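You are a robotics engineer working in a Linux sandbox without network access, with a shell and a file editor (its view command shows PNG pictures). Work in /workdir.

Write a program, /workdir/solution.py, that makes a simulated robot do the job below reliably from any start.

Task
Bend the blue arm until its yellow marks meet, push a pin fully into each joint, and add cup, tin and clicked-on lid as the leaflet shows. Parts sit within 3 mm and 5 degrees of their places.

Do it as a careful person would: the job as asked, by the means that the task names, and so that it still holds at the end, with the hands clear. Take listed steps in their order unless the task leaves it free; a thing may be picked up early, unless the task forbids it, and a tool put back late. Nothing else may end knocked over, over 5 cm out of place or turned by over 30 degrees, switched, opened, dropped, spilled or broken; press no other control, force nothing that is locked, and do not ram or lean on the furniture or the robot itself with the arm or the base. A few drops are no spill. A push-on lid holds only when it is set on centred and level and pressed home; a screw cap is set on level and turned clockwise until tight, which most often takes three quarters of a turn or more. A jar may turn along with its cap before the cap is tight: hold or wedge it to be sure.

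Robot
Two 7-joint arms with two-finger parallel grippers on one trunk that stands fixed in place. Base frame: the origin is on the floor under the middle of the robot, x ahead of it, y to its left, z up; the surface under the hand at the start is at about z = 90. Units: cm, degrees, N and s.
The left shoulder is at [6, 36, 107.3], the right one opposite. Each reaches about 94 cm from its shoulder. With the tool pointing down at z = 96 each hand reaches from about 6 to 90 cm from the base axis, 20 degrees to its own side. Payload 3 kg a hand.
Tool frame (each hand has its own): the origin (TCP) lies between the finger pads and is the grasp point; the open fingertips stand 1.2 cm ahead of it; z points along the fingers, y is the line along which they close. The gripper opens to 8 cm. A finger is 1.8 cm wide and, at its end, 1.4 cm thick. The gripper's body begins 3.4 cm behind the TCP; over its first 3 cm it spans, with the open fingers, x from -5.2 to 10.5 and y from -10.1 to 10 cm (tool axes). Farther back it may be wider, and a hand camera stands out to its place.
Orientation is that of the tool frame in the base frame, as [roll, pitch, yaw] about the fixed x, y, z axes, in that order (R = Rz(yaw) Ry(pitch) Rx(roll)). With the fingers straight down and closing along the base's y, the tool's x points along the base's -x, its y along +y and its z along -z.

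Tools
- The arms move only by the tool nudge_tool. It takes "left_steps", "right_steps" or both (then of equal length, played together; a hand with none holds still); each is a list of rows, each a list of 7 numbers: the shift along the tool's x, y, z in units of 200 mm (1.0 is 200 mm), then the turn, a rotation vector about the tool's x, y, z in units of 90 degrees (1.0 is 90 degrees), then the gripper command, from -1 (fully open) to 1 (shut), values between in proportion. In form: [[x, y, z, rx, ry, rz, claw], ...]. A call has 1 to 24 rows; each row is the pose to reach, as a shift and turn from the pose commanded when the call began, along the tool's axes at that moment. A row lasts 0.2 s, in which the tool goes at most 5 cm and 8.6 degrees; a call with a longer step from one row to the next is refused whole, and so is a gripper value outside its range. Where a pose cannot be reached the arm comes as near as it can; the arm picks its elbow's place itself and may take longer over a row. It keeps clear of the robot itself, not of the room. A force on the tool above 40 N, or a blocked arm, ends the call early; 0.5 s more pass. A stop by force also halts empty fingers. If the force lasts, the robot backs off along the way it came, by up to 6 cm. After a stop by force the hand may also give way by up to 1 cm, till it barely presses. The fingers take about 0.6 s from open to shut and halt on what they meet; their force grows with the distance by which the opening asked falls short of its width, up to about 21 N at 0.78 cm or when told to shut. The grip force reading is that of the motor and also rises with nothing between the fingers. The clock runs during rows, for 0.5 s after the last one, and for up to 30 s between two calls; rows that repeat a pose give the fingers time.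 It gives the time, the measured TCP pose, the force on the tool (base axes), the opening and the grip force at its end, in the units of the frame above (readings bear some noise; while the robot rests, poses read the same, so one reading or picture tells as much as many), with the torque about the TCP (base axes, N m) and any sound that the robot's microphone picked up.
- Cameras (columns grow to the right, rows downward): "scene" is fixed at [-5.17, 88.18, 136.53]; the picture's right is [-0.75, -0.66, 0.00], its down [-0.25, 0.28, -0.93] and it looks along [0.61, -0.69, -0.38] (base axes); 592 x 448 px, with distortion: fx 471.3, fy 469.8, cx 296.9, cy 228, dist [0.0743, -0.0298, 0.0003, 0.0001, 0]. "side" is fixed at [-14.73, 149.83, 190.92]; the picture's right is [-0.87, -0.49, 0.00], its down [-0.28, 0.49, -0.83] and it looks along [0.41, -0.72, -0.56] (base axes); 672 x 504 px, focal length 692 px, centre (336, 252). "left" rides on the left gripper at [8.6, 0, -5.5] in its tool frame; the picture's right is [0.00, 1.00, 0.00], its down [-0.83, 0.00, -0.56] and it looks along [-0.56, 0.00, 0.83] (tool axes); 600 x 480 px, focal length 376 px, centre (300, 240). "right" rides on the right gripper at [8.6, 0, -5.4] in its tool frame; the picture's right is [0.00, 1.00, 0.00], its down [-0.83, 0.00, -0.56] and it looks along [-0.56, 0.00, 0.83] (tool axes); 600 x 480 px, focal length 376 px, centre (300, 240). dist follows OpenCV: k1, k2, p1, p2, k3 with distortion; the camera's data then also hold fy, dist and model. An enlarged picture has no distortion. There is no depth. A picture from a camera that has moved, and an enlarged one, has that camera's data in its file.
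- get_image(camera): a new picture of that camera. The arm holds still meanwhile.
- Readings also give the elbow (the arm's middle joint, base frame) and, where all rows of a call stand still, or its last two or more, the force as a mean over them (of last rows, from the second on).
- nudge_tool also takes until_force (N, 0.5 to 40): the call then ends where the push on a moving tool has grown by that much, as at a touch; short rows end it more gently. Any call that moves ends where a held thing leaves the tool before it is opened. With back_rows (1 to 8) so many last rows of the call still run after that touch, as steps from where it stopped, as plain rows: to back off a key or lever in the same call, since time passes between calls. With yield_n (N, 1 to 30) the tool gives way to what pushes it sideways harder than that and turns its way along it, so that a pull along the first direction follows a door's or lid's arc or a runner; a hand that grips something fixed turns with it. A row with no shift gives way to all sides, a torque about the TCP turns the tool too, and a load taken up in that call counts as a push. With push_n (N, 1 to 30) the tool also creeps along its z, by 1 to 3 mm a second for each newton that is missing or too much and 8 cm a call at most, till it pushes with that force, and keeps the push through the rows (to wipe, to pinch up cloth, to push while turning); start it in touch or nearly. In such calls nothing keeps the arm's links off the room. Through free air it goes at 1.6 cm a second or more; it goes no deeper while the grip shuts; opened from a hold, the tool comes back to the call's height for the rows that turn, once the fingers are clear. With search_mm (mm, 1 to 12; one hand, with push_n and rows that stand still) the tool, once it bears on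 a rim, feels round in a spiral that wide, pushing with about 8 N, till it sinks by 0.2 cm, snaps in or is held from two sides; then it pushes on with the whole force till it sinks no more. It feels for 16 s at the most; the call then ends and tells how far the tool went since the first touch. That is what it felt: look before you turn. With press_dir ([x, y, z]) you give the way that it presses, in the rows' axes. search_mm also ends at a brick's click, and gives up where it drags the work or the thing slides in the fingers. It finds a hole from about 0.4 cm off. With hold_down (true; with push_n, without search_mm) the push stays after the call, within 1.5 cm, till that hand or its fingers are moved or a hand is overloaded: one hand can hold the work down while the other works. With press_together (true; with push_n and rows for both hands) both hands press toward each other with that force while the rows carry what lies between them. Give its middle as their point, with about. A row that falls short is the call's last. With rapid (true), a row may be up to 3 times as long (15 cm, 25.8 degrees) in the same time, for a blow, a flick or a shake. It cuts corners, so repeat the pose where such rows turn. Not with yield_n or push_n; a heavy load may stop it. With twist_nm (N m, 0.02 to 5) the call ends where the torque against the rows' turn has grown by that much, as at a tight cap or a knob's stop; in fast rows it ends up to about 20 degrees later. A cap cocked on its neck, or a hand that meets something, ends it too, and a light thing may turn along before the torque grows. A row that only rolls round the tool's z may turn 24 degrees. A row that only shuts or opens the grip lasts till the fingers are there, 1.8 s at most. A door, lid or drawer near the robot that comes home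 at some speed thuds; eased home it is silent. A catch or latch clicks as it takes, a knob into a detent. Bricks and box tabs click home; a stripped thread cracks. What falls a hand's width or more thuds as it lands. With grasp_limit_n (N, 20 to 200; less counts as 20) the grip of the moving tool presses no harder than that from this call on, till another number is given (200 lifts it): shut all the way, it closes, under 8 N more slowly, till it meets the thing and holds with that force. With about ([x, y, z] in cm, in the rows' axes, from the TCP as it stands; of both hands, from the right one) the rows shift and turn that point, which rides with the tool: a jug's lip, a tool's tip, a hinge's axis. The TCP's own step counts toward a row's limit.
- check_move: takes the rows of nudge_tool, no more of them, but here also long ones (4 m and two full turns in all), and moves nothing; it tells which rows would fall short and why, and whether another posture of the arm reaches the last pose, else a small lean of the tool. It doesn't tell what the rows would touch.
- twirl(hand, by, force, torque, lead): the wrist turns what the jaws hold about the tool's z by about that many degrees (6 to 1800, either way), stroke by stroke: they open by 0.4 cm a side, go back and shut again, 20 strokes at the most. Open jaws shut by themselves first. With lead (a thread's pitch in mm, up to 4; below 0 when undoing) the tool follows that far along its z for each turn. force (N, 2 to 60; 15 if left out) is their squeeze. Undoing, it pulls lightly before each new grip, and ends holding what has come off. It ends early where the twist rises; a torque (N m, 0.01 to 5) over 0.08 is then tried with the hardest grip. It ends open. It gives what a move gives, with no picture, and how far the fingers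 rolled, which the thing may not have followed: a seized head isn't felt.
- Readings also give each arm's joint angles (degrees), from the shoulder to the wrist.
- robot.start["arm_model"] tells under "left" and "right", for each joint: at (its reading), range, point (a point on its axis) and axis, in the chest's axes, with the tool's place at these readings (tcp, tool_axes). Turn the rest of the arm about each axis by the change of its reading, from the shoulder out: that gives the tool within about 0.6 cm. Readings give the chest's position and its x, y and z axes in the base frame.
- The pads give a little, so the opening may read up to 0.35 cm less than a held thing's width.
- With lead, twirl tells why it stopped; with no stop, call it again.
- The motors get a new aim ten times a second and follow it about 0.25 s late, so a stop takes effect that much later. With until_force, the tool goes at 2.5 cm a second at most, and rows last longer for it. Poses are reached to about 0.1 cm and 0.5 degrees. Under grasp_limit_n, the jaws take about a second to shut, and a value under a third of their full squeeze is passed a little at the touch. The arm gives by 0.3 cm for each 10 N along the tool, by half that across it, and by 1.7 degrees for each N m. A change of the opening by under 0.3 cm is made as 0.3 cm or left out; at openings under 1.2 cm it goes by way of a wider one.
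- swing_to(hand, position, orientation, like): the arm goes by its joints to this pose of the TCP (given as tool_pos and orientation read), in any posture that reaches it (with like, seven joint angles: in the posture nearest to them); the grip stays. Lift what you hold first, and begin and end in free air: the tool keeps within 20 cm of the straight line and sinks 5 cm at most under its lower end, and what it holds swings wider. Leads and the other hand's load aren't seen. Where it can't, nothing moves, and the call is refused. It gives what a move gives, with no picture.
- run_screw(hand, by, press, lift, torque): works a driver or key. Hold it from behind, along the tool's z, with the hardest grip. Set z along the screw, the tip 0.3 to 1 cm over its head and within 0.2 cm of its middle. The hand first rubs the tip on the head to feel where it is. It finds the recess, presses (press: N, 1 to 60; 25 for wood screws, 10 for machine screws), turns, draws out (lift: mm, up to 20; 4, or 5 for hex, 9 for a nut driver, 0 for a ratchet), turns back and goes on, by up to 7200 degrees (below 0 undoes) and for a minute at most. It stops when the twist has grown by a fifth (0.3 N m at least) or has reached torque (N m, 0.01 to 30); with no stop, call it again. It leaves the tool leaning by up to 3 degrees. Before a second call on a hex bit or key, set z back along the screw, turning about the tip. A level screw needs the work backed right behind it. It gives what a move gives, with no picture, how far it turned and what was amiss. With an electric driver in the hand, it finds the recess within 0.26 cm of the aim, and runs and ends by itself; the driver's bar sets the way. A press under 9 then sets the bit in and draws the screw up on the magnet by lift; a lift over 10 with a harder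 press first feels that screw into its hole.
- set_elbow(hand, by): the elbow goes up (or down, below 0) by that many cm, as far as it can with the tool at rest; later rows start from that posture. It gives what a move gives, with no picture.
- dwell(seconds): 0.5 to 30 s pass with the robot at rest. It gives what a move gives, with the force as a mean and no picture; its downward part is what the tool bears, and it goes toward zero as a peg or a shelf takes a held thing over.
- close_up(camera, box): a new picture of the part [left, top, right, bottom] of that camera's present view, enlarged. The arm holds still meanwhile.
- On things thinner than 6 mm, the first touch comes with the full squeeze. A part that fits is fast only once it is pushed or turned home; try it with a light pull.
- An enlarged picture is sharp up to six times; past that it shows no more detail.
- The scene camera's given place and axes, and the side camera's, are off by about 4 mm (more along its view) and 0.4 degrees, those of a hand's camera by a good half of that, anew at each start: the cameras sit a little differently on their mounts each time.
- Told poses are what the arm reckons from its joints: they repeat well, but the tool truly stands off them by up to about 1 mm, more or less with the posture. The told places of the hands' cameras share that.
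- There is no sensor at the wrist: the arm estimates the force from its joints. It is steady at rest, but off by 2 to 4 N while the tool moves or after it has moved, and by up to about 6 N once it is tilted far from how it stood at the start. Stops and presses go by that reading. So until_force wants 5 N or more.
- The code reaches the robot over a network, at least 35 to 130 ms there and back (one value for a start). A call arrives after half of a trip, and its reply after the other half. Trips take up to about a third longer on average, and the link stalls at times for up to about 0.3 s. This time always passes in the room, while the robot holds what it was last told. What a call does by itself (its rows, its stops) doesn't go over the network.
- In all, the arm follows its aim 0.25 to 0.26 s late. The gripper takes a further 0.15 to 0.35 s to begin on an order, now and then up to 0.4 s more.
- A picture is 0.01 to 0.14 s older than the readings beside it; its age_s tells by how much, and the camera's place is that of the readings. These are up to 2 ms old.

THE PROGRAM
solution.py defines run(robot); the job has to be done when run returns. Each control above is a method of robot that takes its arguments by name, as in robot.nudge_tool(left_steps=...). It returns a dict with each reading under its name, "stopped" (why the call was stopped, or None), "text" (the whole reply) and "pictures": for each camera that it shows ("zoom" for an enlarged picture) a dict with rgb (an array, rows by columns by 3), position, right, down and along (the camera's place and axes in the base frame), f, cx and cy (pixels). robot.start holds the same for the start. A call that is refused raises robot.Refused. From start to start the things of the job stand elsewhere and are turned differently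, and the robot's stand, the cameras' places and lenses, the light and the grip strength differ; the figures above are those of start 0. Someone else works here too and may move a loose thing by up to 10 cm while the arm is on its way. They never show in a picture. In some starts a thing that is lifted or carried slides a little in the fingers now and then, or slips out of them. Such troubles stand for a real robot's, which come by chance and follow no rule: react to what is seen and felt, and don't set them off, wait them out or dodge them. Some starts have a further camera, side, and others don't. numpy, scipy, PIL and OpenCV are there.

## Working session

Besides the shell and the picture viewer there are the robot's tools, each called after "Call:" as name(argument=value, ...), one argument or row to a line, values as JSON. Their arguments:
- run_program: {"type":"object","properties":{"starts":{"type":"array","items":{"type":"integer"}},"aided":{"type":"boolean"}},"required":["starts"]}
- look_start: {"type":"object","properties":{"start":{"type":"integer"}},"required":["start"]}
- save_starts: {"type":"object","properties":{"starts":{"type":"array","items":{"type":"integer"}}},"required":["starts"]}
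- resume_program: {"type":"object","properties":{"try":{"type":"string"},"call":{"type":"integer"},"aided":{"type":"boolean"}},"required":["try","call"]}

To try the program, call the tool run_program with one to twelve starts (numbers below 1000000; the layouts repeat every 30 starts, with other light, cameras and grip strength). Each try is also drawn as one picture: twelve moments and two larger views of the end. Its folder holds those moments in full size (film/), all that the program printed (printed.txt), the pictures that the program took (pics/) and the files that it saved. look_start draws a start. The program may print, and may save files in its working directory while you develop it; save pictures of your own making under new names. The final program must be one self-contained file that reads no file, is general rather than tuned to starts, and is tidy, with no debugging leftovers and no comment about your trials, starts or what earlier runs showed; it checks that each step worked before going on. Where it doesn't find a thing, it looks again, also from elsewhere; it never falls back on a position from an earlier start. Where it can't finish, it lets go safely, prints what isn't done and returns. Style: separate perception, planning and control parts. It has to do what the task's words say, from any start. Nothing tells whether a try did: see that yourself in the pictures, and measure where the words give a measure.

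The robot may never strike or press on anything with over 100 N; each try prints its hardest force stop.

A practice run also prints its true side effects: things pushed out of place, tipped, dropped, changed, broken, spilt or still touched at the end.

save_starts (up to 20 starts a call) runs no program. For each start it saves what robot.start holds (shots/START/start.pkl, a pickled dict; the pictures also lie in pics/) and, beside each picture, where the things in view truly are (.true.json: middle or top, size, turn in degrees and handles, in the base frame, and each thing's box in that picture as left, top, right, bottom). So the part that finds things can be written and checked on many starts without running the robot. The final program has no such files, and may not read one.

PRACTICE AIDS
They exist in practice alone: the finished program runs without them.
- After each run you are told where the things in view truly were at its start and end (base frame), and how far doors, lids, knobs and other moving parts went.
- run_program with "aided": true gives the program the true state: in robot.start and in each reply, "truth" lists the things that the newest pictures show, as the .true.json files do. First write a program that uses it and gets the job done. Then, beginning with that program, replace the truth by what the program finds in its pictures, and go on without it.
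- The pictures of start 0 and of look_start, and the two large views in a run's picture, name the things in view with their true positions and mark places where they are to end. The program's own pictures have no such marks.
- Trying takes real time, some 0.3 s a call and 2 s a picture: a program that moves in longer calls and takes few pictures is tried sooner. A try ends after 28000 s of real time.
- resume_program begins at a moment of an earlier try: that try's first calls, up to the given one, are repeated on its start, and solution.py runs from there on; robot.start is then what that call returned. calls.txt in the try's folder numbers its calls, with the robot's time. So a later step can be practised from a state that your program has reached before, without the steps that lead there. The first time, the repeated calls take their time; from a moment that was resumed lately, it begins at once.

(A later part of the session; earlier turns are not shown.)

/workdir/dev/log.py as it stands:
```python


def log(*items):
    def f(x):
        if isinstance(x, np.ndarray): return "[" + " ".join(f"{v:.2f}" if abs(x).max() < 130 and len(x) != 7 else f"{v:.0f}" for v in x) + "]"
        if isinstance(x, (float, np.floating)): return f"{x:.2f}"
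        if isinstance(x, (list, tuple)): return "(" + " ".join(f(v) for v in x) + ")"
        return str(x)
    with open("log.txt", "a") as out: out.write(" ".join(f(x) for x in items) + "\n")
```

```bash
cd /workdir && wc -l src/*.py dev/*.py && cat build.sh && cat src/a_geometry.py src/b_shapes.py
```

```text
   220 src/a_geometry.py
   196 src/b_shapes.py
   221 src/c_edges.py
   103 src/d_find.py
   100 src/d_parts.py
   160 src/e_tracker.py
    58 src/f_kinematics.py
   275 src/g_motion.py
    27 src/g_move_looks.py
   295 src/h_ways.py
   160 src/j_control.py
   223 src/k_job.py
    36 dev/ba0.py
    21 dev/c1.py
     9 dev/c2.py
    10 dev/c3.py
    14 dev/c4.py
     4 dev/c5.py
    13 dev/c6.py
    12 dev/c7.py
     7 dev/c8.py
    13 dev/c9.py
    21 dev/data.py
    17 dev/e1.py
    27 dev/e2.py
    32 dev/e3.py
    25 dev/e4.py
    15 dev/e5.py
    21 dev/e6.py
    16 dev/e7.py
     7 dev/e8.py
    16 dev/env.py
    17 dev/fitpin.py
    24 dev/fitrev.py
    59 dev/fitshape.py
    15 dev/handview.py
    22 dev/ik1.py
    44 dev/lib0.py
    49 dev/lib1.py
     9 dev/log.py
    22 dev/null1.py
    10 dev/shape0.py
    13 dev/t1.py
    24 dev/t2.py
    19 dev/t3.py
     9 dev/t4.py
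    30 dev/tplan.py
    16 dev/tscene.py
    11 dev/util.py
  2767 total
cd /workdir; cat src/*.py dev/log.py > solution.py; python3 -m py_compile solution.py
"""Pose the blue training arm, pin its joints, and add tin, lid and cup.

Parts of this file: geometry, shapes, perception, planning, control, the job.
Lengths are in cm, angles in degrees, forces in N, all in the robot's base frame.
"""
import copy
import itertools
import math

import cv2
import numpy as np
from scipy.linalg import block_diag
from scipy.spatial.transform import Rotation

# --------------------------------------------------------------------------
# Geometry
# --------------------------------------------------------------------------

X, Y, Z = np.eye(3)
HANDS = ("left", "right")
SIDE = {"left": 1.0, "right": -1.0}
OTHER = {"left": "right", "right": "left"}
TABLE = 90.0


def vec(*values):
    return np.array(values, float)


def unit(v):
    v = np.asarray(v, float)
    return v / np.maximum(np.linalg.norm(v, axis=-1, keepdims=True), 1e-12)


def polar(degrees):
    return vec(math.cos(math.radians(degrees)), math.sin(math.radians(degrees)))


def heading(degrees):
    return np.append(polar(degrees), 0.0)


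def azimuth(v):
    return math.degrees(math.atan2(v[1], v[0]))


def angle_between(a, b):
    return math.degrees(math.acos(float(np.clip(unit(a) @ unit(b), -1, 1))))


def spin(degrees):
    """Rotation matrix of a rotation vector that is given in degrees."""
    return cv2.Rodrigues(np.radians(np.asarray(degrees, float)))[0]


def spin_of(matrix):
    return np.degrees(Rotation.from_matrix(matrix).as_rotvec())


def axes(z, x):
    """Axes with the given z, and with x as near to the given one as can be."""
    z = unit(z)
    x = unit(x - z * (x @ z))
    return np.column_stack([x, np.cross(z, x), z])


def axes_along(z):
    return axes(z, X if abs(unit(z)[0]) < 0.8 else Y)


class Pose:
    """A place p and axes R."""

    def __init__(self, p=(0, 0, 0), R=None):
        self.p = np.array(p, float)
        self.R = np.eye(3) if R is None else R

    def __matmul__(self, other):
        return Pose(self.p + self.R @ other.p, self.R @ other.R)

    def __call__(self, points):
        return np.asarray(points, float) @ self.R.T + self.p

    def inverse(self):
        return Pose(-self.R.T @ self.p, self.R.T)

    def shifted(self, by):
        return Pose(self.p + by, self.R)

    def backed(self, by):
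        return self.shifted(-by * self.z)

    def distance(self, other):
        """Length and angle between two poses."""
        return np.linalg.norm(other.p - self.p), np.linalg.norm(spin_of(self.R.T @ other.R))

    def line_to(self, other, step, turn):
        """Evenly spaced poses up to the other one, without this one."""
        length, angle = self.distance(other)
        n = max(1, math.ceil(length / step), math.ceil(angle / turn))
        twist = spin_of(self.R.T @ other.R)
        return [Pose(self.p + (other.p - self.p) * i / n, self.R @ spin(twist * i / n))
                for i in range(1, n + 1)]

    @property
    def z(self):
        return self.R[:, 2]


def small_pose(six):
    return Pose(six[:3], spin(six[3:6]))


class Solid:
    """A convex body through parallel loops with the same number of corners.

    tint weighs the logarithms of red, green and blue so that the body stands out from what
    lies behind it; it is zero for bare metal and None where the outline is of no use.
    """

    def __init__(self, loops, tint=None, creases=False):
        loops = np.array(loops)
        self.corners, self.numbers = loops.reshape(-1, 3), np.arange(loops.size // 3).reshape(loops.shape[:2])
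        self.tint, self.creases = tint, creases
        self.middle = self.corners.mean(0)
        first, n = loops[0], loops.shape[1]
        cap = np.cross(first[n // 3] - first[0], first[2 * n // 3] - first[0])
        sides = np.cross(np.roll(loops[:-1], -1, 1) - loops[:-1], loops[1:] - loops[:-1])
        normals = unit(np.vstack([sides.reshape(-1, 3), cap, cap]))
        anchors = np.vstack([self.corners[:-n], first[0], loops[-1, 0]])
        self.normals = normals * np.sign(((anchors - self.middle) * normals).sum(1))[:, None]
        self.offsets = (self.normals * anchors).sum(1)

    def clearance(self, points):
        """A lower bound of each point's distance from the body; negative inside."""
        return (points @ self.normals.T - self.offsets).max(-1)

    def hit(self, eye, rays):
        """How many ray lengths from the eye each ray meets the body; inf where it does not."""
        slope = rays @ self.normals.T
        room = self.offsets - self.normals @ eye
        t = room / np.where(np.abs(slope) < 1e-9, 1e-9, slope)
        enter = np.where(slope < 0, t, -np.inf).max(1)
        leave = np.where(slope >= 0, t, np.inf).min(1)
        return np.where((enter < leave) & (enter > 0), enter, np.inf)

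    def edges(self, eye):
        """Pairs of corner numbers for the edges that an eye sees as outline or crease."""
        numbers, n = self.numbers, self.numbers.shape[1]
        facing = self.normals @ eye > self.offsets
        sides = facing[:-2].reshape(-1, n)
        faces = np.vstack([np.full(n, facing[-2]), sides, np.full(n, facing[-1])])
        round_shown = (faces[:-1] | faces[1:]) if self.creases else (faces[:-1] != faces[1:])
        return np.vstack([np.dstack([numbers[:-1], numbers[1:]])[sides != np.roll(sides, 1, 1)],
                          np.dstack([numbers, np.roll(numbers, -1, 1)])[round_shown]])


class Decal:
    """A flat patch on a surface: a mark, a cap or a hole."""

    def __init__(self, loop, normal, tint):
        self.corners, self.normal, self.tint = loop, normal, tint
        self.middle = loop.mean(0)

    def edges(self, eye):
        here = np.arange(len(self.corners))
        facing = unit(eye - self.middle) @ self.normal > 0.3
        return np.column_stack([here, np.roll(here, -1)])[:len(here) if facing else 0]


def circle(radius, centre=(0, 0), n=40):
    a = np.arange(n) * 2 * np.pi / n
    return np.column_stack([np.cos(a), np.sin(a)]) * radius + centre


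def rounded(discs, n=48):
    """The outline of the hull of discs, each (u, v, radius)."""
    a = (np.arange(n) + 0.5) * 2 * np.pi / n
    ways = np.column_stack([np.cos(a), np.sin(a)])
    discs = np.asarray(discs, float)
    outer = discs[(ways @ discs[:, :2].T + discs[:, 2]).argmax(1)]
    return outer[:, :2] + ways * outer[:, 2:]


def rectangle(u0, u1, v0, v1):
    return vec((u0, v0), (u1, v0), (u1, v1), (u0, v1))


def dash(degrees, inner, outer, width, centre=(0, 0)):
    c, s = polar(degrees)
    return rectangle(inner, outer, -width / 2, width / 2) @ vec((c, s), (-s, c)) + centre


def at_x(loop, x):
    return np.column_stack([np.full(len(loop), x), loop])


def at_z(loop, z):
    return np.column_stack([loop, np.full(len(loop), z)])


def slab_x(loop, x0, x1, tint=None):
    return Solid([at_x(loop, x0), at_x(loop, x1)], tint)


def slab_z(loop, z0, z1, tint=None):
    return Solid([at_z(loop, z0), at_z(loop, z1)], tint)


def box(x0, x1, y0, y1, z0, z1, tint=None):
    return slab_z(rectangle(x0, x1, y0, y1), z0, z1, tint)


def lathe(profile, tint=None, creases=False, centre=(0, 0), n=32):
    """A round body about z; its profile lists (z, radius)."""
    return Solid([at_z(circle(radius, centre, n), z) for z, radius in profile], tint, creases)


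def drum(z0, z1, radius, tint=None, creases=False, centre=(0, 0), n=40):
    return lathe(((z0, radius), (z1, radius)), tint, creases, centre, n)

# --------------------------------------------------------------------------
# Shapes of the parts and of the robot's hand
# --------------------------------------------------------------------------

BLUE = (-0.5, -0.5, 1.0)
NOT_BLUE = (0.5, 0.5, -1.0)
HOLE = (0.0, 0.0, -1.0)
DARK = (-0.33, -0.33, -0.33)
LIGHT = (0.33, 0.33, 0.33)
METAL = (0.0, 0.0, 0.0)
RED = (1.0, -0.5, -0.5)
ORANGE = (1.0, 0.0, -1.0)

# The blue arm, drawn with its marks together. Its frame stands on the table under the turret's
# axis, x runs along the three level joints, and the arm reaches toward -y.
JOINTS = ("turret", "shoulder", "elbow", "wrist")
JOINT_RANGES = ((-45, 60), (-30, 45), (-90, 15), (-45, 75))
PLATE = (-9.0, 8.5, -17.5, 9.0)
PLATE_TOP, BASE_TOP, TURRET_TOP = 0.75, 3.8, 5.0
SHOULDER = vec(0, 10.5)
ELBOW = 17 * polar(110)
WRIST = 14 * polar(235)
FRONT = (-2.15, -0.38)
BACK = (-0.13, 1.9)
WRIST_RING = vec(-1.27, -6.6, 0.58)
CUP_RING = vec(-5.8, -13.5, 1.35)
# For each joint: the link that has the mouth of its pin's hole, the mouth, and the way in.
HOLES = (
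    (1, np.append(5.52 * polar(121.9), TURRET_TOP), -Z),
    (2, np.append(FRONT[0], 1.9 * polar(80)), X),
    (2, np.append(FRONT[0], ELBOW + 1.9 * polar(70)), X),
    (4, np.append(FRONT[0], 1.9 * polar(90)), X),
)


def blue_arm_links():
    """Solids and decals of base, turret, upper arm, forearm and wrist, each in its own frame."""
    def face_mark(degrees, inner, outer, centre, x):
        return Decal(at_x(dash(degrees, inner, outer, 0.36, centre), x), -X, NOT_BLUE)

    def top_mark(inner, outer, z):
        return Decal(at_z(dash(195, inner, outer, 0.36), z), Z, NOT_BLUE)

    def cap(centre):
        return Decal(at_x(circle(0.86, centre, 20), FRONT[0] - 0.09), -X, NOT_BLUE)

    def hole(joint):
        _, mouth, way = HOLES[joint]
        return Decal(Pose(mouth, axes_along(way))(at_z(circle(0.33, n=12), 0)), -way, HOLE)

    def motor(centre):
        return slab_x(circle(2.3, centre, 16), BACK[1], 3.5)

    origin, r = vec(0, 0), 1.25
    plate = [(x, y, r) for x in (PLATE[0] + r, PLATE[1] - r) for y in (PLATE[2] + r, PLATE[3] - r)]
    c, s = polar(235)
    cover = rectangle(4.15, 10.3, 3.0, 4.5) @ vec((c, s), (s, -c))
    base = [slab_z(rounded(plate, 16), 0, PLATE_TOP, DARK), drum(PLATE_TOP, BASE_TOP, 7.47, BLUE),
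            top_mark(6.67, 7.43, BASE_TOP), drum(PLATE_TOP, CUP_RING[2], 2.42, centre=CUP_RING[:2], n=16)]
    turret = [drum(BASE_TOP, TURRET_TOP, 6.58, BLUE),
              slab_x(rounded([(*SHOULDER, 3.57), (-2.9, TURRET_TOP, 0.1), (2.9, TURRET_TOP, 0.1)]), *BACK, BLUE),
              motor(SHOULDER), top_mark(5.36, 6.56, TURRET_TOP), hole(0),
              face_mark(10, 2.85, 3.52, SHOULDER, BACK[0])]
    upper = [slab_x(rounded([(0, 0, 2.8), (*ELBOW, 2.56)]), *FRONT, BLUE), cap(origin), cap(ELBOW), hole(1), hole(2),
             face_mark(10, 1.78, 2.62, origin, FRONT[0]), face_mark(125, 1.57, 2.41, ELBOW, FRONT[0])]
    forearm = [slab_x(rounded([(0, 0, 3.28), (*WRIST, 3.18)]), *BACK, BLUE), slab_x(cover, 0.3, 1.6, BLUE),
               motor(origin), motor(WRIST),
               face_mark(125, 2.54, 3.17, origin, BACK[0]), face_mark(40, 2.51, 3.12, WRIST, BACK[0])]
    wrist = [slab_x(rounded([(0, 0, 2.51), (-3.18, 0, 0.99)]), *FRONT, BLUE), cap(origin), hole(3),
             face_mark(40, 1.56, 2.41, origin, FRONT[0]),
             drum(-WRIST_RING[2], WRIST_RING[2], 2.56, METAL, True, WRIST_RING[:2], 24)]
    return base, turret, upper, forearm, wrist


LINKS = blue_arm_links()


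def link_poses(values):
    """Frames of the five links for values (x, y, z, yaw, and the four joint angles)."""
    poses = [Pose(values[:3], spin(Z * values[3]))]
    for pivot, axis, angle in zip((vec(0, 0), SHOULDER, ELBOW, WRIST), (Z, X, X, X), values[4:8]):
        poses.append(poses[-1] @ Pose(np.append(0, pivot), spin(axis * angle)))
    return poses


def with_angle(values, joint, angle):
    values = np.array(values, float)
    values[4 + joint] = angle
    return values


def blue_arm(values, links=5):
    return [(item, pose) for items, pose in zip(LINKS[:links], link_poses(values)) for item in items]


# A pin's frame lies in the middle of its head, with z toward the tip. Tin, lid and cup have
# their frames in the middle of the foot, with z up.
HEAD_RADIUS, HEAD_HALF, SHAFT_RADIUS, PIN_TIP = 0.8, 0.9, 0.3, 4.5
SHAFT = PIN_TIP - HEAD_HALF
TIN_FLANGE, TIN_TOP, LID_FOOT, LID_TOP, CUP_TOP = 4.0, 7.0, 6.0, 3.4, 5.25
PARTS = {
    "pin": [lathe(((-HEAD_HALF, 0.68), (-0.78, HEAD_RADIUS), (0.78, HEAD_RADIUS), (HEAD_HALF, 0.68)), RED, n=24),
            lathe(((HEAD_HALF, SHAFT_RADIUS), (PIN_TIP - 0.3, SHAFT_RADIUS), (PIN_TIP, 0.15)), METAL, n=12)],
    "tin": [lathe(((0, 1.7), (TIN_FLANGE, 2.0)), METAL), drum(TIN_FLANGE, 4.35, 2.35, METAL, n=32),
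            drum(4.35, TIN_TOP, 2.0, METAL, n=32), Decal(at_z(circle(1.9, n=32), TIN_TOP), Z, DARK)],
    "lid": [drum(0, 1.22, 2.35, METAL, True, n=32), lathe(((1.22, 2.35), (2.0, 0.88))),
            drum(2.0, 3.3, 0.88, METAL, n=24)],
    "cup": [lathe(((0, 1.78), (CUP_TOP, 2.54)), ORANGE)],
}
# Spheres along each part's axis, as (z, radius), that stand for it while it is carried.
BULK = {"pin": ((-0.3, 0.9), (0.3, 0.9), (1.6, 0.4), (2.4, 0.4), (3.3, 0.4), (4.2, 0.4)),
        "tin": ((1.4, 2.0), (4.2, 2.4), (5.6, 2.2)), "lid": ((1.0, 2.4), (2.6, 1.1)),
        "cup": ((1.5, 2.2), (4.0, 2.7))}

HOLDER = box(-8.5, 8.5, -2.5, 2.5, 0, 4, DARK)
# The leaflet's frame lies in the middle of its lower edge, with x leading behind it.
LEAFLET_WIDTH, LEAFLET_RISE = 42.0, vec(13.5, 0, 26.5)
LEAFLET = Solid([at_z(rectangle(-1, 20, -23, 23), 0), at_z(rectangle(12.5, 15.5, -23, 23), 27)])


def frame_on(place, axis):
    """A frame for a round thing, with x up where the thing lies."""
    return Pose(place, axes(axis, X if abs(axis[2]) > 0.75 else Z))


class Thing:
    """A part, and the view in which it was last seen. One that has been put in rides on a link of the blue arm."""

    def __init__(self, kind, pose, view=None):
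        self.kind, self.pose, self.view = kind, pose, view
        self.link = self.seat = None
        self.sure = True

    def placed(self, pose=None):
        return [(item, pose or self.pose) for item in PARTS[self.kind]]

    def skin(self):
        return corners_of(self.placed())[::5]

    def bulk(self):
        return np.array([(*self.pose(Z * z), radius) for z, radius in BULK[self.kind]])

    @property
    def middle(self):
        return self.bulk()[:, :3].mean(0)


class Scene:
    """What is known of the things on the table."""

    def __init__(self):
        self.arm = None
        self.things = []
        self.furniture = {}

    def loose(self, kind):
        return [thing for thing in self.things if thing.kind == kind and thing.link is None]

    def attach(self, thing, link):
        thing.link, thing.seat = link, link_poses(self.arm)[link].inverse() @ thing.pose

    def set_arm(self, values):
        self.arm = np.array(values, float)
        for thing in self.things:
            if thing.link is not None:
                thing.pose = link_poses(self.arm)[thing.link] @ thing.seat

    def floor_at(self, spot):
        """The height of the table, or of the blue arm's plate, under a spot."""
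        x, y, _ = link_poses(self.arm)[0].inverse()(spot)
        return TABLE + PLATE_TOP * (PLATE[0] < x < PLATE[1] and PLATE[2] < y < PLATE[3])

    def solids(self, without=(), arm=None, links=5):
        """All placed solids but those of the given things, with the blue arm as it is or as given."""
        placed = blue_arm(self.arm if arm is None else arm, links) + list(self.furniture.values())
        placed += [part for thing in self.things if thing not in without for part in thing.placed()]
        return [(item, pose) for item, pose in placed if isinstance(item, Solid)]


# Where a hand's camera is meant to sit in the tool's frame.
CAMERA = Pose((8.6, 0, -5.45), axes(vec(-0.563, 0, 0.826), Y))


def finger_solids(gap, margin=0.0):
    """The two fingers in the tool's frame."""
    solids = []
    for sign in (1, -1):
        def section(half, inner, outer, z):
            span = sorted((sign * (gap / 2 + inner - margin), sign * (gap / 2 + outer + margin)))
            return at_z(rectangle(-half - margin, half + margin, *span), z)
        solids += [Solid([section(0.9, 0, 1.4, 1.2 + margin), section(0.9, 0, 1.4, -0.7)]),
                   Solid([section(0.9, 0.3, 1.4, -0.7), section(1.05, 1.0, 2.6, -2.4)]),
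                   Solid([section(1.05, 1.0, 2.6, -2.4), section(1.05, 1.0, 2.6, -3.6)])]
    return solids
```

```bash
cd /workdir && cat src/c_edges.py src/d_find.py
```

```text
# --------------------------------------------------------------------------
# Perception: pictures, and fitting shapes to the edges in them
# --------------------------------------------------------------------------


class View:
    """A picture of a hand's camera, with the tool's pose and the fingers' opening."""

    def __init__(self, picture, hand, tool, gap):
        self.hand, self.tool, self.gap = hand, tool, gap
        self.rgb = picture["rgb"].astype(np.float32)
        self.f = float(picture["f"])
        self.centre = vec(picture["cx"] - 0.5, picture["cy"] - 0.5)
        self.size = vec(self.rgb.shape[1], self.rgb.shape[0])
        told = np.column_stack([picture["right"], picture["down"], picture["along"]])
        self.told = Pose(picture["position"], Rotation.from_matrix(told).as_matrix())
        self.camera = self.told

    def project(self, points, camera=None):
        camera = camera or self.camera
        local = (np.asarray(points) - camera.p) @ camera.R
        return self.f * local[..., :2] / np.maximum(local[..., 2:], 0.1) + self.centre

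    def rays(self, pixels):
        flat = (np.asarray(pixels, float) - self.centre) / self.f
        return np.concatenate([flat, np.ones(flat.shape[:-1] + (1,))], -1) @ self.camera.R.T

    def on_level(self, pixels, height):
        rays = self.rays(pixels)
        return self.camera.p + rays * (height - self.camera.p[2]) / np.minimum(rays[..., 2:], -1e-3)

    def inside(self, pixels, margin=2):
        return ((pixels > margin) & (pixels < self.size - 1 - margin)).all(-1)

    def sample(self, pixels, image=None):
        """The image at an array of pixels of shape (m, n, 2)."""
        grid = np.ascontiguousarray(pixels, np.float32)
        return cv2.remap(self.rgb if image is None else image, grid, None, cv2.INTER_LINEAR,
                         borderMode=cv2.BORDER_REPLICATE)

    def fingers(self, margin=0.25):
        return [(solid, self.tool) for solid in finger_solids(self.gap, margin)]

    def mask(self, placed):
        """The pixels that the fingers and the placed solids cover."""
        covered = np.zeros(self.rgb.shape[:2], np.uint8)
        for item, pose in self.fingers() + list(placed):
            corners = pose(item.corners)
            if ((corners - self.camera.p) @ self.camera.z).max() > 1:
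                outline = cv2.convexHull(np.clip(self.project(corners), -3e4, 3e4).round().astype(np.int32))
                cv2.fillConvexPoly(covered, outline, 1)
        return cv2.dilate(covered, np.ones((3, 3))) > 0

    def at(self, image, points):
        """The image's values at an array of points of shape (m, n, 3); NaN outside the picture."""
        pixels = self.project(points)
        return np.where(self.inside(pixels, 0), self.sample(pixels, image), np.nan)

    def sees(self, points, others=()):
        """Which points lie in the picture and are hidden neither by fingers nor by the others."""
        rays = points - self.camera.p
        depth = first_hit(self.fingers() + list(others), self.camera.p, rays)[0]
        return self.inside(self.project(points)) & (depth > 1 - 0.2 / np.linalg.norm(rays, axis=1))

    def shows(self, thing, others, share):
        """Whether all of a thing lies in the picture, and that share of it in plain sight."""
        skin = thing.skin()
        return self.inside(self.project(skin)).all() and self.sees(skin, others).mean() > share


def tinted(rgb, tint):
    return np.log(rgb + 8.0) @ np.asarray(tint, np.float32)


def first_hit(placed, eye, rays):
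    """For each ray, how far along it the first of the placed solids is, and that one's number."""
    depth = np.full((len(placed) + 1, len(rays)), np.inf)
    for i, (item, pose) in enumerate(placed):
        if isinstance(item, Solid):
            depth[i] = item.hit((eye - pose.p) @ pose.R, rays @ pose.R)
    return depth.min(0), depth.argmin(0)


def corners_of(placed):
    return np.vstack([pose(item.corners) for item, pose in placed])


class Edges:
    """Points on the edges of placed shapes that a view should show, and where it does show them."""

    def __init__(self, view, placed, others=(), spacing=0.4):
        self.view = view
        eye = view.camera.p
        ends, share, owner, first = [], [], [], 0
        for i, (item, pose) in enumerate(placed):
            if item.tint is not None:
                pairs = item.edges((eye - pose.p) @ pose.R)
                length = np.linalg.norm(item.corners[pairs[:, 0]] - item.corners[pairs[:, 1]], axis=1)
                count = np.ceil(length / (spacing if isinstance(item, Solid) else spacing / 2)).astype(int)
                ends.append(np.repeat(pairs, count, 0) + first)
                share += [(np.arange(c) + 0.5) / c for c in count]
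                owner.append(np.full(count.sum(), i))
            first += len(item.corners)
        self.ends, self.owner = np.vstack(ends), np.concatenate(owner)
        self.share = np.concatenate(share + [np.zeros(0)])[:, None]
        corners = corners_of(placed)
        self.pixels = view.project(self.points(corners))
        along = unit(view.project(corners[self.ends[:, 1]]) - view.project(corners[self.ends[:, 0]]))
        normals = np.column_stack([along[:, 1], -along[:, 0]])
        middles = view.project(np.array([pose(item.middle) for item, pose in placed]))[self.owner]
        self.normals = normals * np.sign((normals * (self.pixels - middles)).sum(1))[:, None]
        self.tints = np.array([item.tint or METAL for item, _ in placed], np.float32)[self.owner]
        self.depth = (self.points(corners) - eye) @ view.camera.z
        self.keep(view.inside(self.pixels, 4) & (self.depth > 3))
        self.keep(view.sees(self.points(corners), list(placed) + list(others)))
        beyond = view.rays(self.pixels + self.normals * (0.08 * view.f / self.depth)[:, None])
        blockers = list(placed) + view.fingers()
        depth, behind = first_hit(blockers, eye, beyond)
        kinds = [item.tint for item, _ in blockers]
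        alike = np.array([isinstance(placed[o][0], Solid) and not placed[o][0].creases
                          and kinds[o] == kinds[b] for o, b in zip(self.owner, behind)], bool)
        self.keep(np.isinf(depth) | (~alike & (depth > self.depth - 0.5)))
        self.found = np.zeros(len(self.pixels), bool)
        self.seen = self.pixels

    def keep(self, chosen):
        for name in ("ends", "share", "owner", "pixels", "normals", "tints", "depth"):
            setattr(self, name, getattr(self, name)[chosen])

    def points(self, corners):
        return corners[self.ends[:, 0]] * (1 - self.share) + corners[self.ends[:, 1]] * self.share

    def search(self, reach):
        """Look for each edge up to reach (cm) to either side of where it is expected."""
        if not len(self.pixels):
            return self
        view = self.view
        span = max(2.5, reach * view.f / np.median(self.depth))
        step = max(0.5, span / 24)
        pad = max(3, round(2.0 * max(1.0, view.f / 800) / step))
        half = math.ceil(span / step) + pad
        offsets = np.arange(-half, half + 1) * step
        grid = self.pixels[:, None] + offsets[:, None] * self.normals[:, None]
        across = (self.normals @ vec((0, 1), (-1, 0)))[:, None]
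        colours = sum(view.sample(grid + across * k) for k in (-1.5, -0.5, 0.5, 1.5)) / 4
        logs = np.log(colours + 8.0)
        sums = np.cumsum(np.pad(logs, ((0, 0), (1, 0), (0, 0))), 1)
        k = np.arange(pad, len(offsets) - pad)
        jump = ((sums[:, k] - sums[:, k - pad]) - (sums[:, k + 1 + pad] - sums[:, k + 1])) / pad
        bare = ~self.tints.any(1)
        strength = np.where(bare[:, None], 1.5 * np.abs(jump).mean(2), np.einsum("mkc,mc->mk", jump, self.tints))
        score = np.sqrt(np.maximum(strength, 0)) * np.exp(-0.5 * (offsets[k] / (1.2 * span)) ** 2)
        best = score.argmax(1)
        rows = np.arange(len(best))
        window = colours[rows[:, None], k[best][:, None] + np.arange(-pad, pad + 1)]
        change = window[:, 0] - window[:, -1]
        slope = np.maximum(-np.einsum("mkc,mc->mk", np.diff(window, axis=1), change), 0) ** 2
        fine = (slope * (np.arange(-pad, pad) + 0.5)).sum(1) / np.maximum(slope.sum(1), 1e-9)
        self.found = (strength[rows, best] > 0.07) & (best > 0) & (best < len(k) - 1)
        self.seen = self.pixels + self.normals * (offsets[k[best]] + fine * step)[:, None]
        return self

    def misfit(self, corners, camera):
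        """How far (cm) each edge point lies from the edge that was found for it."""
        off = ((self.view.project(self.points(corners), camera) - self.seen) * self.normals).sum(1)
        return off * self.depth / self.view.f


class Fit:
    """The result of fit_edges: values, their covariance, and the share of edges that agree."""

    def __init__(self, values, covariance, edges, agree):
        self.values, self.covariance, self.edges, self.agree = values, covariance, edges, agree
        self.count = int(sum(a.sum() for a in agree))
        self.quality = self.count / max(1, sum(len(a) for a in agree))

    def worst(self, groups):
        """The lowest quality among groups of shapes that show well. groups holds a number for each shape."""
        group = np.asarray(groups)[np.concatenate([edges.owner for edges in self.edges])]
        shown, agreed = np.bincount(group, minlength=1), np.bincount(group, np.concatenate(self.agree), 1)
        self.parts=(shown,(agreed/np.maximum(1,shown)).round(2))
        return np.min((agreed / np.maximum(shown, 1))[shown > 30], initial=1.0)


def fit_edges(views, shape, prior, covariance, reaches, camera=None, others=(), spacing=0.4, tolerance=0.06):
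    """Move shape(values) until its edges lie on those in the views.

    camera(values, number) gives a view's camera where that is being estimated too.
    """
    values = np.array(prior, float)
    stiffness = np.linalg.inv(covariance)
    camera = camera or (lambda _, i: views[i].camera)

    def misfits(v):
        corners = corners_of(shape(v))
        return [e.misfit(corners, camera(v, i)) for i, e in enumerate(edges)]

    for reach in reaches:
        for i, view in enumerate(views):
            view.camera = camera(values, i)
        edges = [Edges(view, shape(values), others, spacing).search(reach) for view in views]
        found = np.concatenate([e.found for e in edges])
        noise = np.concatenate([np.maximum(0.025, 0.4 * e.depth / e.view.f)
                                * math.sqrt(max(1.0, len(e.depth) / 30)) for e in edges])
        start = np.concatenate(misfits(values))
        slopes = np.column_stack([(np.concatenate(misfits(values + 1e-3 * d)) - start) / 1e-3
                                  for d in np.eye(len(values))])
        change = np.zeros(len(values))
        for scale in (1.0, 0.5, 0.3, 0.2, 0.2):
            off = start + slopes @ change
            weight = found / noise ** 2 / (1 + (off / max(0.04, scale * reach)) ** 2) ** 2
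            normal = slopes.T @ (weight[:, None] * slopes) + stiffness
            change = -np.linalg.solve(normal, slopes.T @ (weight * start) + stiffness @ (values - prior))
        values = values + change
    for i, view in enumerate(views):
        view.camera = camera(values, i)
    agree = [e.found & (np.abs(off) < np.maximum(tolerance, 0.9 * e.depth / e.view.f))
             for e, off in zip(edges, misfits(values))]
    return Fit(values, np.linalg.inv(normal), edges, agree)



# --------------------------------------------------------------------------
# Perception: finding the blue arm, the pin holder and the leaflet
# --------------------------------------------------------------------------

# The part of the table that is searched, and the size of a cell in its maps.
AREA_X, AREA_Y, CELL = (26.0, 95.0), (-75.0, 75.0), 0.5


def table_cells(height, cell=CELL):
    xs, ys = np.meshgrid(np.arange(*AREA_X, cell), np.arange(*AREA_Y, cell))
    return np.dstack([xs, ys, np.full(xs.shape, height)])


def blueness(view):
    return np.clip((tinted(view.rgb, BLUE) - 0.2) / 0.3, 0, 1)


def darkness(view):
    light = tinted(view.rgb, (0, 0, 1))
    return np.clip((np.percentile(light, 65) - light) / 0.8, 0, 1)


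def hull(views, quality, height, hiders=()):
    """A map at some height of how much of a quality each cell has in the view that shows the least of it."""
    maps = [view.at(np.where(view.mask(hiders), np.nan, quality(view)).astype(np.float32), table_cells(height))
            for view in views]
    return np.nan_to_num(np.fmin.reduce(maps), nan=0.3)


def standing_out(field, outline, turn):
    """For each cell, by how much the field is higher within an outline placed there than just outside."""
    half = math.ceil((np.linalg.norm(outline, axis=1).max() + 2) / CELL)
    inner = np.zeros((2 * half + 1,) * 2, np.uint8)
    corners = outline @ spin(Z * turn)[:2, :2].T / CELL + half
    cv2.fillConvexPoly(inner, (16 * corners).round().astype(np.int32), 1, shift=4)
    outer = cv2.dilate(inner, np.ones((7, 7))) - inner
    inner -= cv2.erode(inner, np.ones((9, 9)))
    return cv2.filter2D(field.astype(np.float32), -1, inner / inner.sum() - outer / outer.sum())


def best_cell(scores):
    """The score, place and turn of the best cell among maps for several turns."""
    turn = max(scores, key=lambda turn: scores[turn].max())
    return scores[turn].max(), table_cells(TABLE).reshape(-1, 3)[scores[turn].argmax()], turn


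def find_base(views):
    """The place and yaw of the blue arm's base, or None."""
    disc = standing_out(hull(views, blueness, TABLE + BASE_TOP - 0.5), circle(7.4), 0)
    plate = hull(views, darkness, TABLE + PLATE_TOP / 2)
    score, place, yaw = best_cell({turn: 2 * disc + standing_out(plate, rectangle(*PLATE), turn)
                                   for turn in range(-180, 180, 3)})
    return np.append(place, yaw) if score > 1.0 else None


def find_angle(views, values, joint, others):
    """A joint's angle, tried from all over its range. The joints before it have to be known."""
    def link(angle):
        frame = link_poses(with_angle(values, joint, angle[0]))[joint + 1]
        return [(item, frame) for item in LINKS[joint + 1]]

    hiders = blue_arm(values, joint + 1) + list(others)
    fits = [fit_edges(views, link, [angle], np.eye(1) * 8.0 ** 2, (1.2, 0.6, 0.3), None, hiders, 0.6, 0.15)
            for angle in np.arange(*JOINT_RANGES[joint], 8.0) + 4]
    return max(fits, key=lambda fit: fit.count * fit.quality).values[0]


def find_holder(views, others):
    dark = hull(views, darkness, TABLE + 3, others)
    score, place, turn = best_cell({turn: standing_out(dark, HOLDER.corners[:4, :2], turn)
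                                    for turn in range(0, 180, 3)})
    return Pose(place, spin(Z * turn)) if score > 0.4 else None


def find_leaflet(views, others):
    """The leaflet's frame, or None. Its print is the same in several views where they meet its face."""
    prints = []
    for view in views:
        light = tinted(view.rgb, (0.5, 0.5, 0))
        detail = cv2.GaussianBlur(light, (0, 0), 3) - cv2.GaussianBlur(light, (0, 0), 10)
        covered = cv2.dilate(view.mask(others).astype(np.uint8), np.ones((15, 15)))
        prints.append(np.where(covered, np.nan, np.clip(detail / 0.1, -1, 1)).astype(np.float32))
    across, window = np.arange(-90.0, 90.0), np.ones(round(LEAFLET_WIDTH))

    def face(plane):
        frame = Pose(vec(0, 20, TABLE) + plane[0] * heading(plane[1]), spin(Z * plane[1]))
        sheet = frame(np.linspace(0.02, 0.9, 22)[:, None, None] * LEAFLET_RISE + across[:, None] * Y)
        return frame, np.array([view.at(image, sheet) for view, image in zip(views, prints)])

    def likeness(plane):
        seen = np.nan_to_num(face(plane)[1])
        return np.convolve((seen.sum(0) ** 2 - (seen ** 2).sum(0)).mean(0), window, "same")

    plane = (0, 0)
    for distances, turns in ((np.arange(55, 100), range(-36, 37, 3)), ((-0.5, 0, 0.5), range(-2, 3))):
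        plane = max(((plane[0] + d, plane[1] + t) for d in distances for t in turns),
                    key=lambda plane: likeness(plane).max())
    alike, (frame, seen) = likeness(plane), face(plane)
    printed = np.nansum(np.abs(seen) - 0.35, (0, 1)) / np.maximum(20, np.isfinite(seen).sum((0, 1)))
    middle = np.where(alike > 0.6 * alike.max(), np.convolve(printed, window, "same"), -np.inf).argmax()
    return frame.shifted(frame.R[:, 1] * across[middle]) if alike.max() > 8 else None
```

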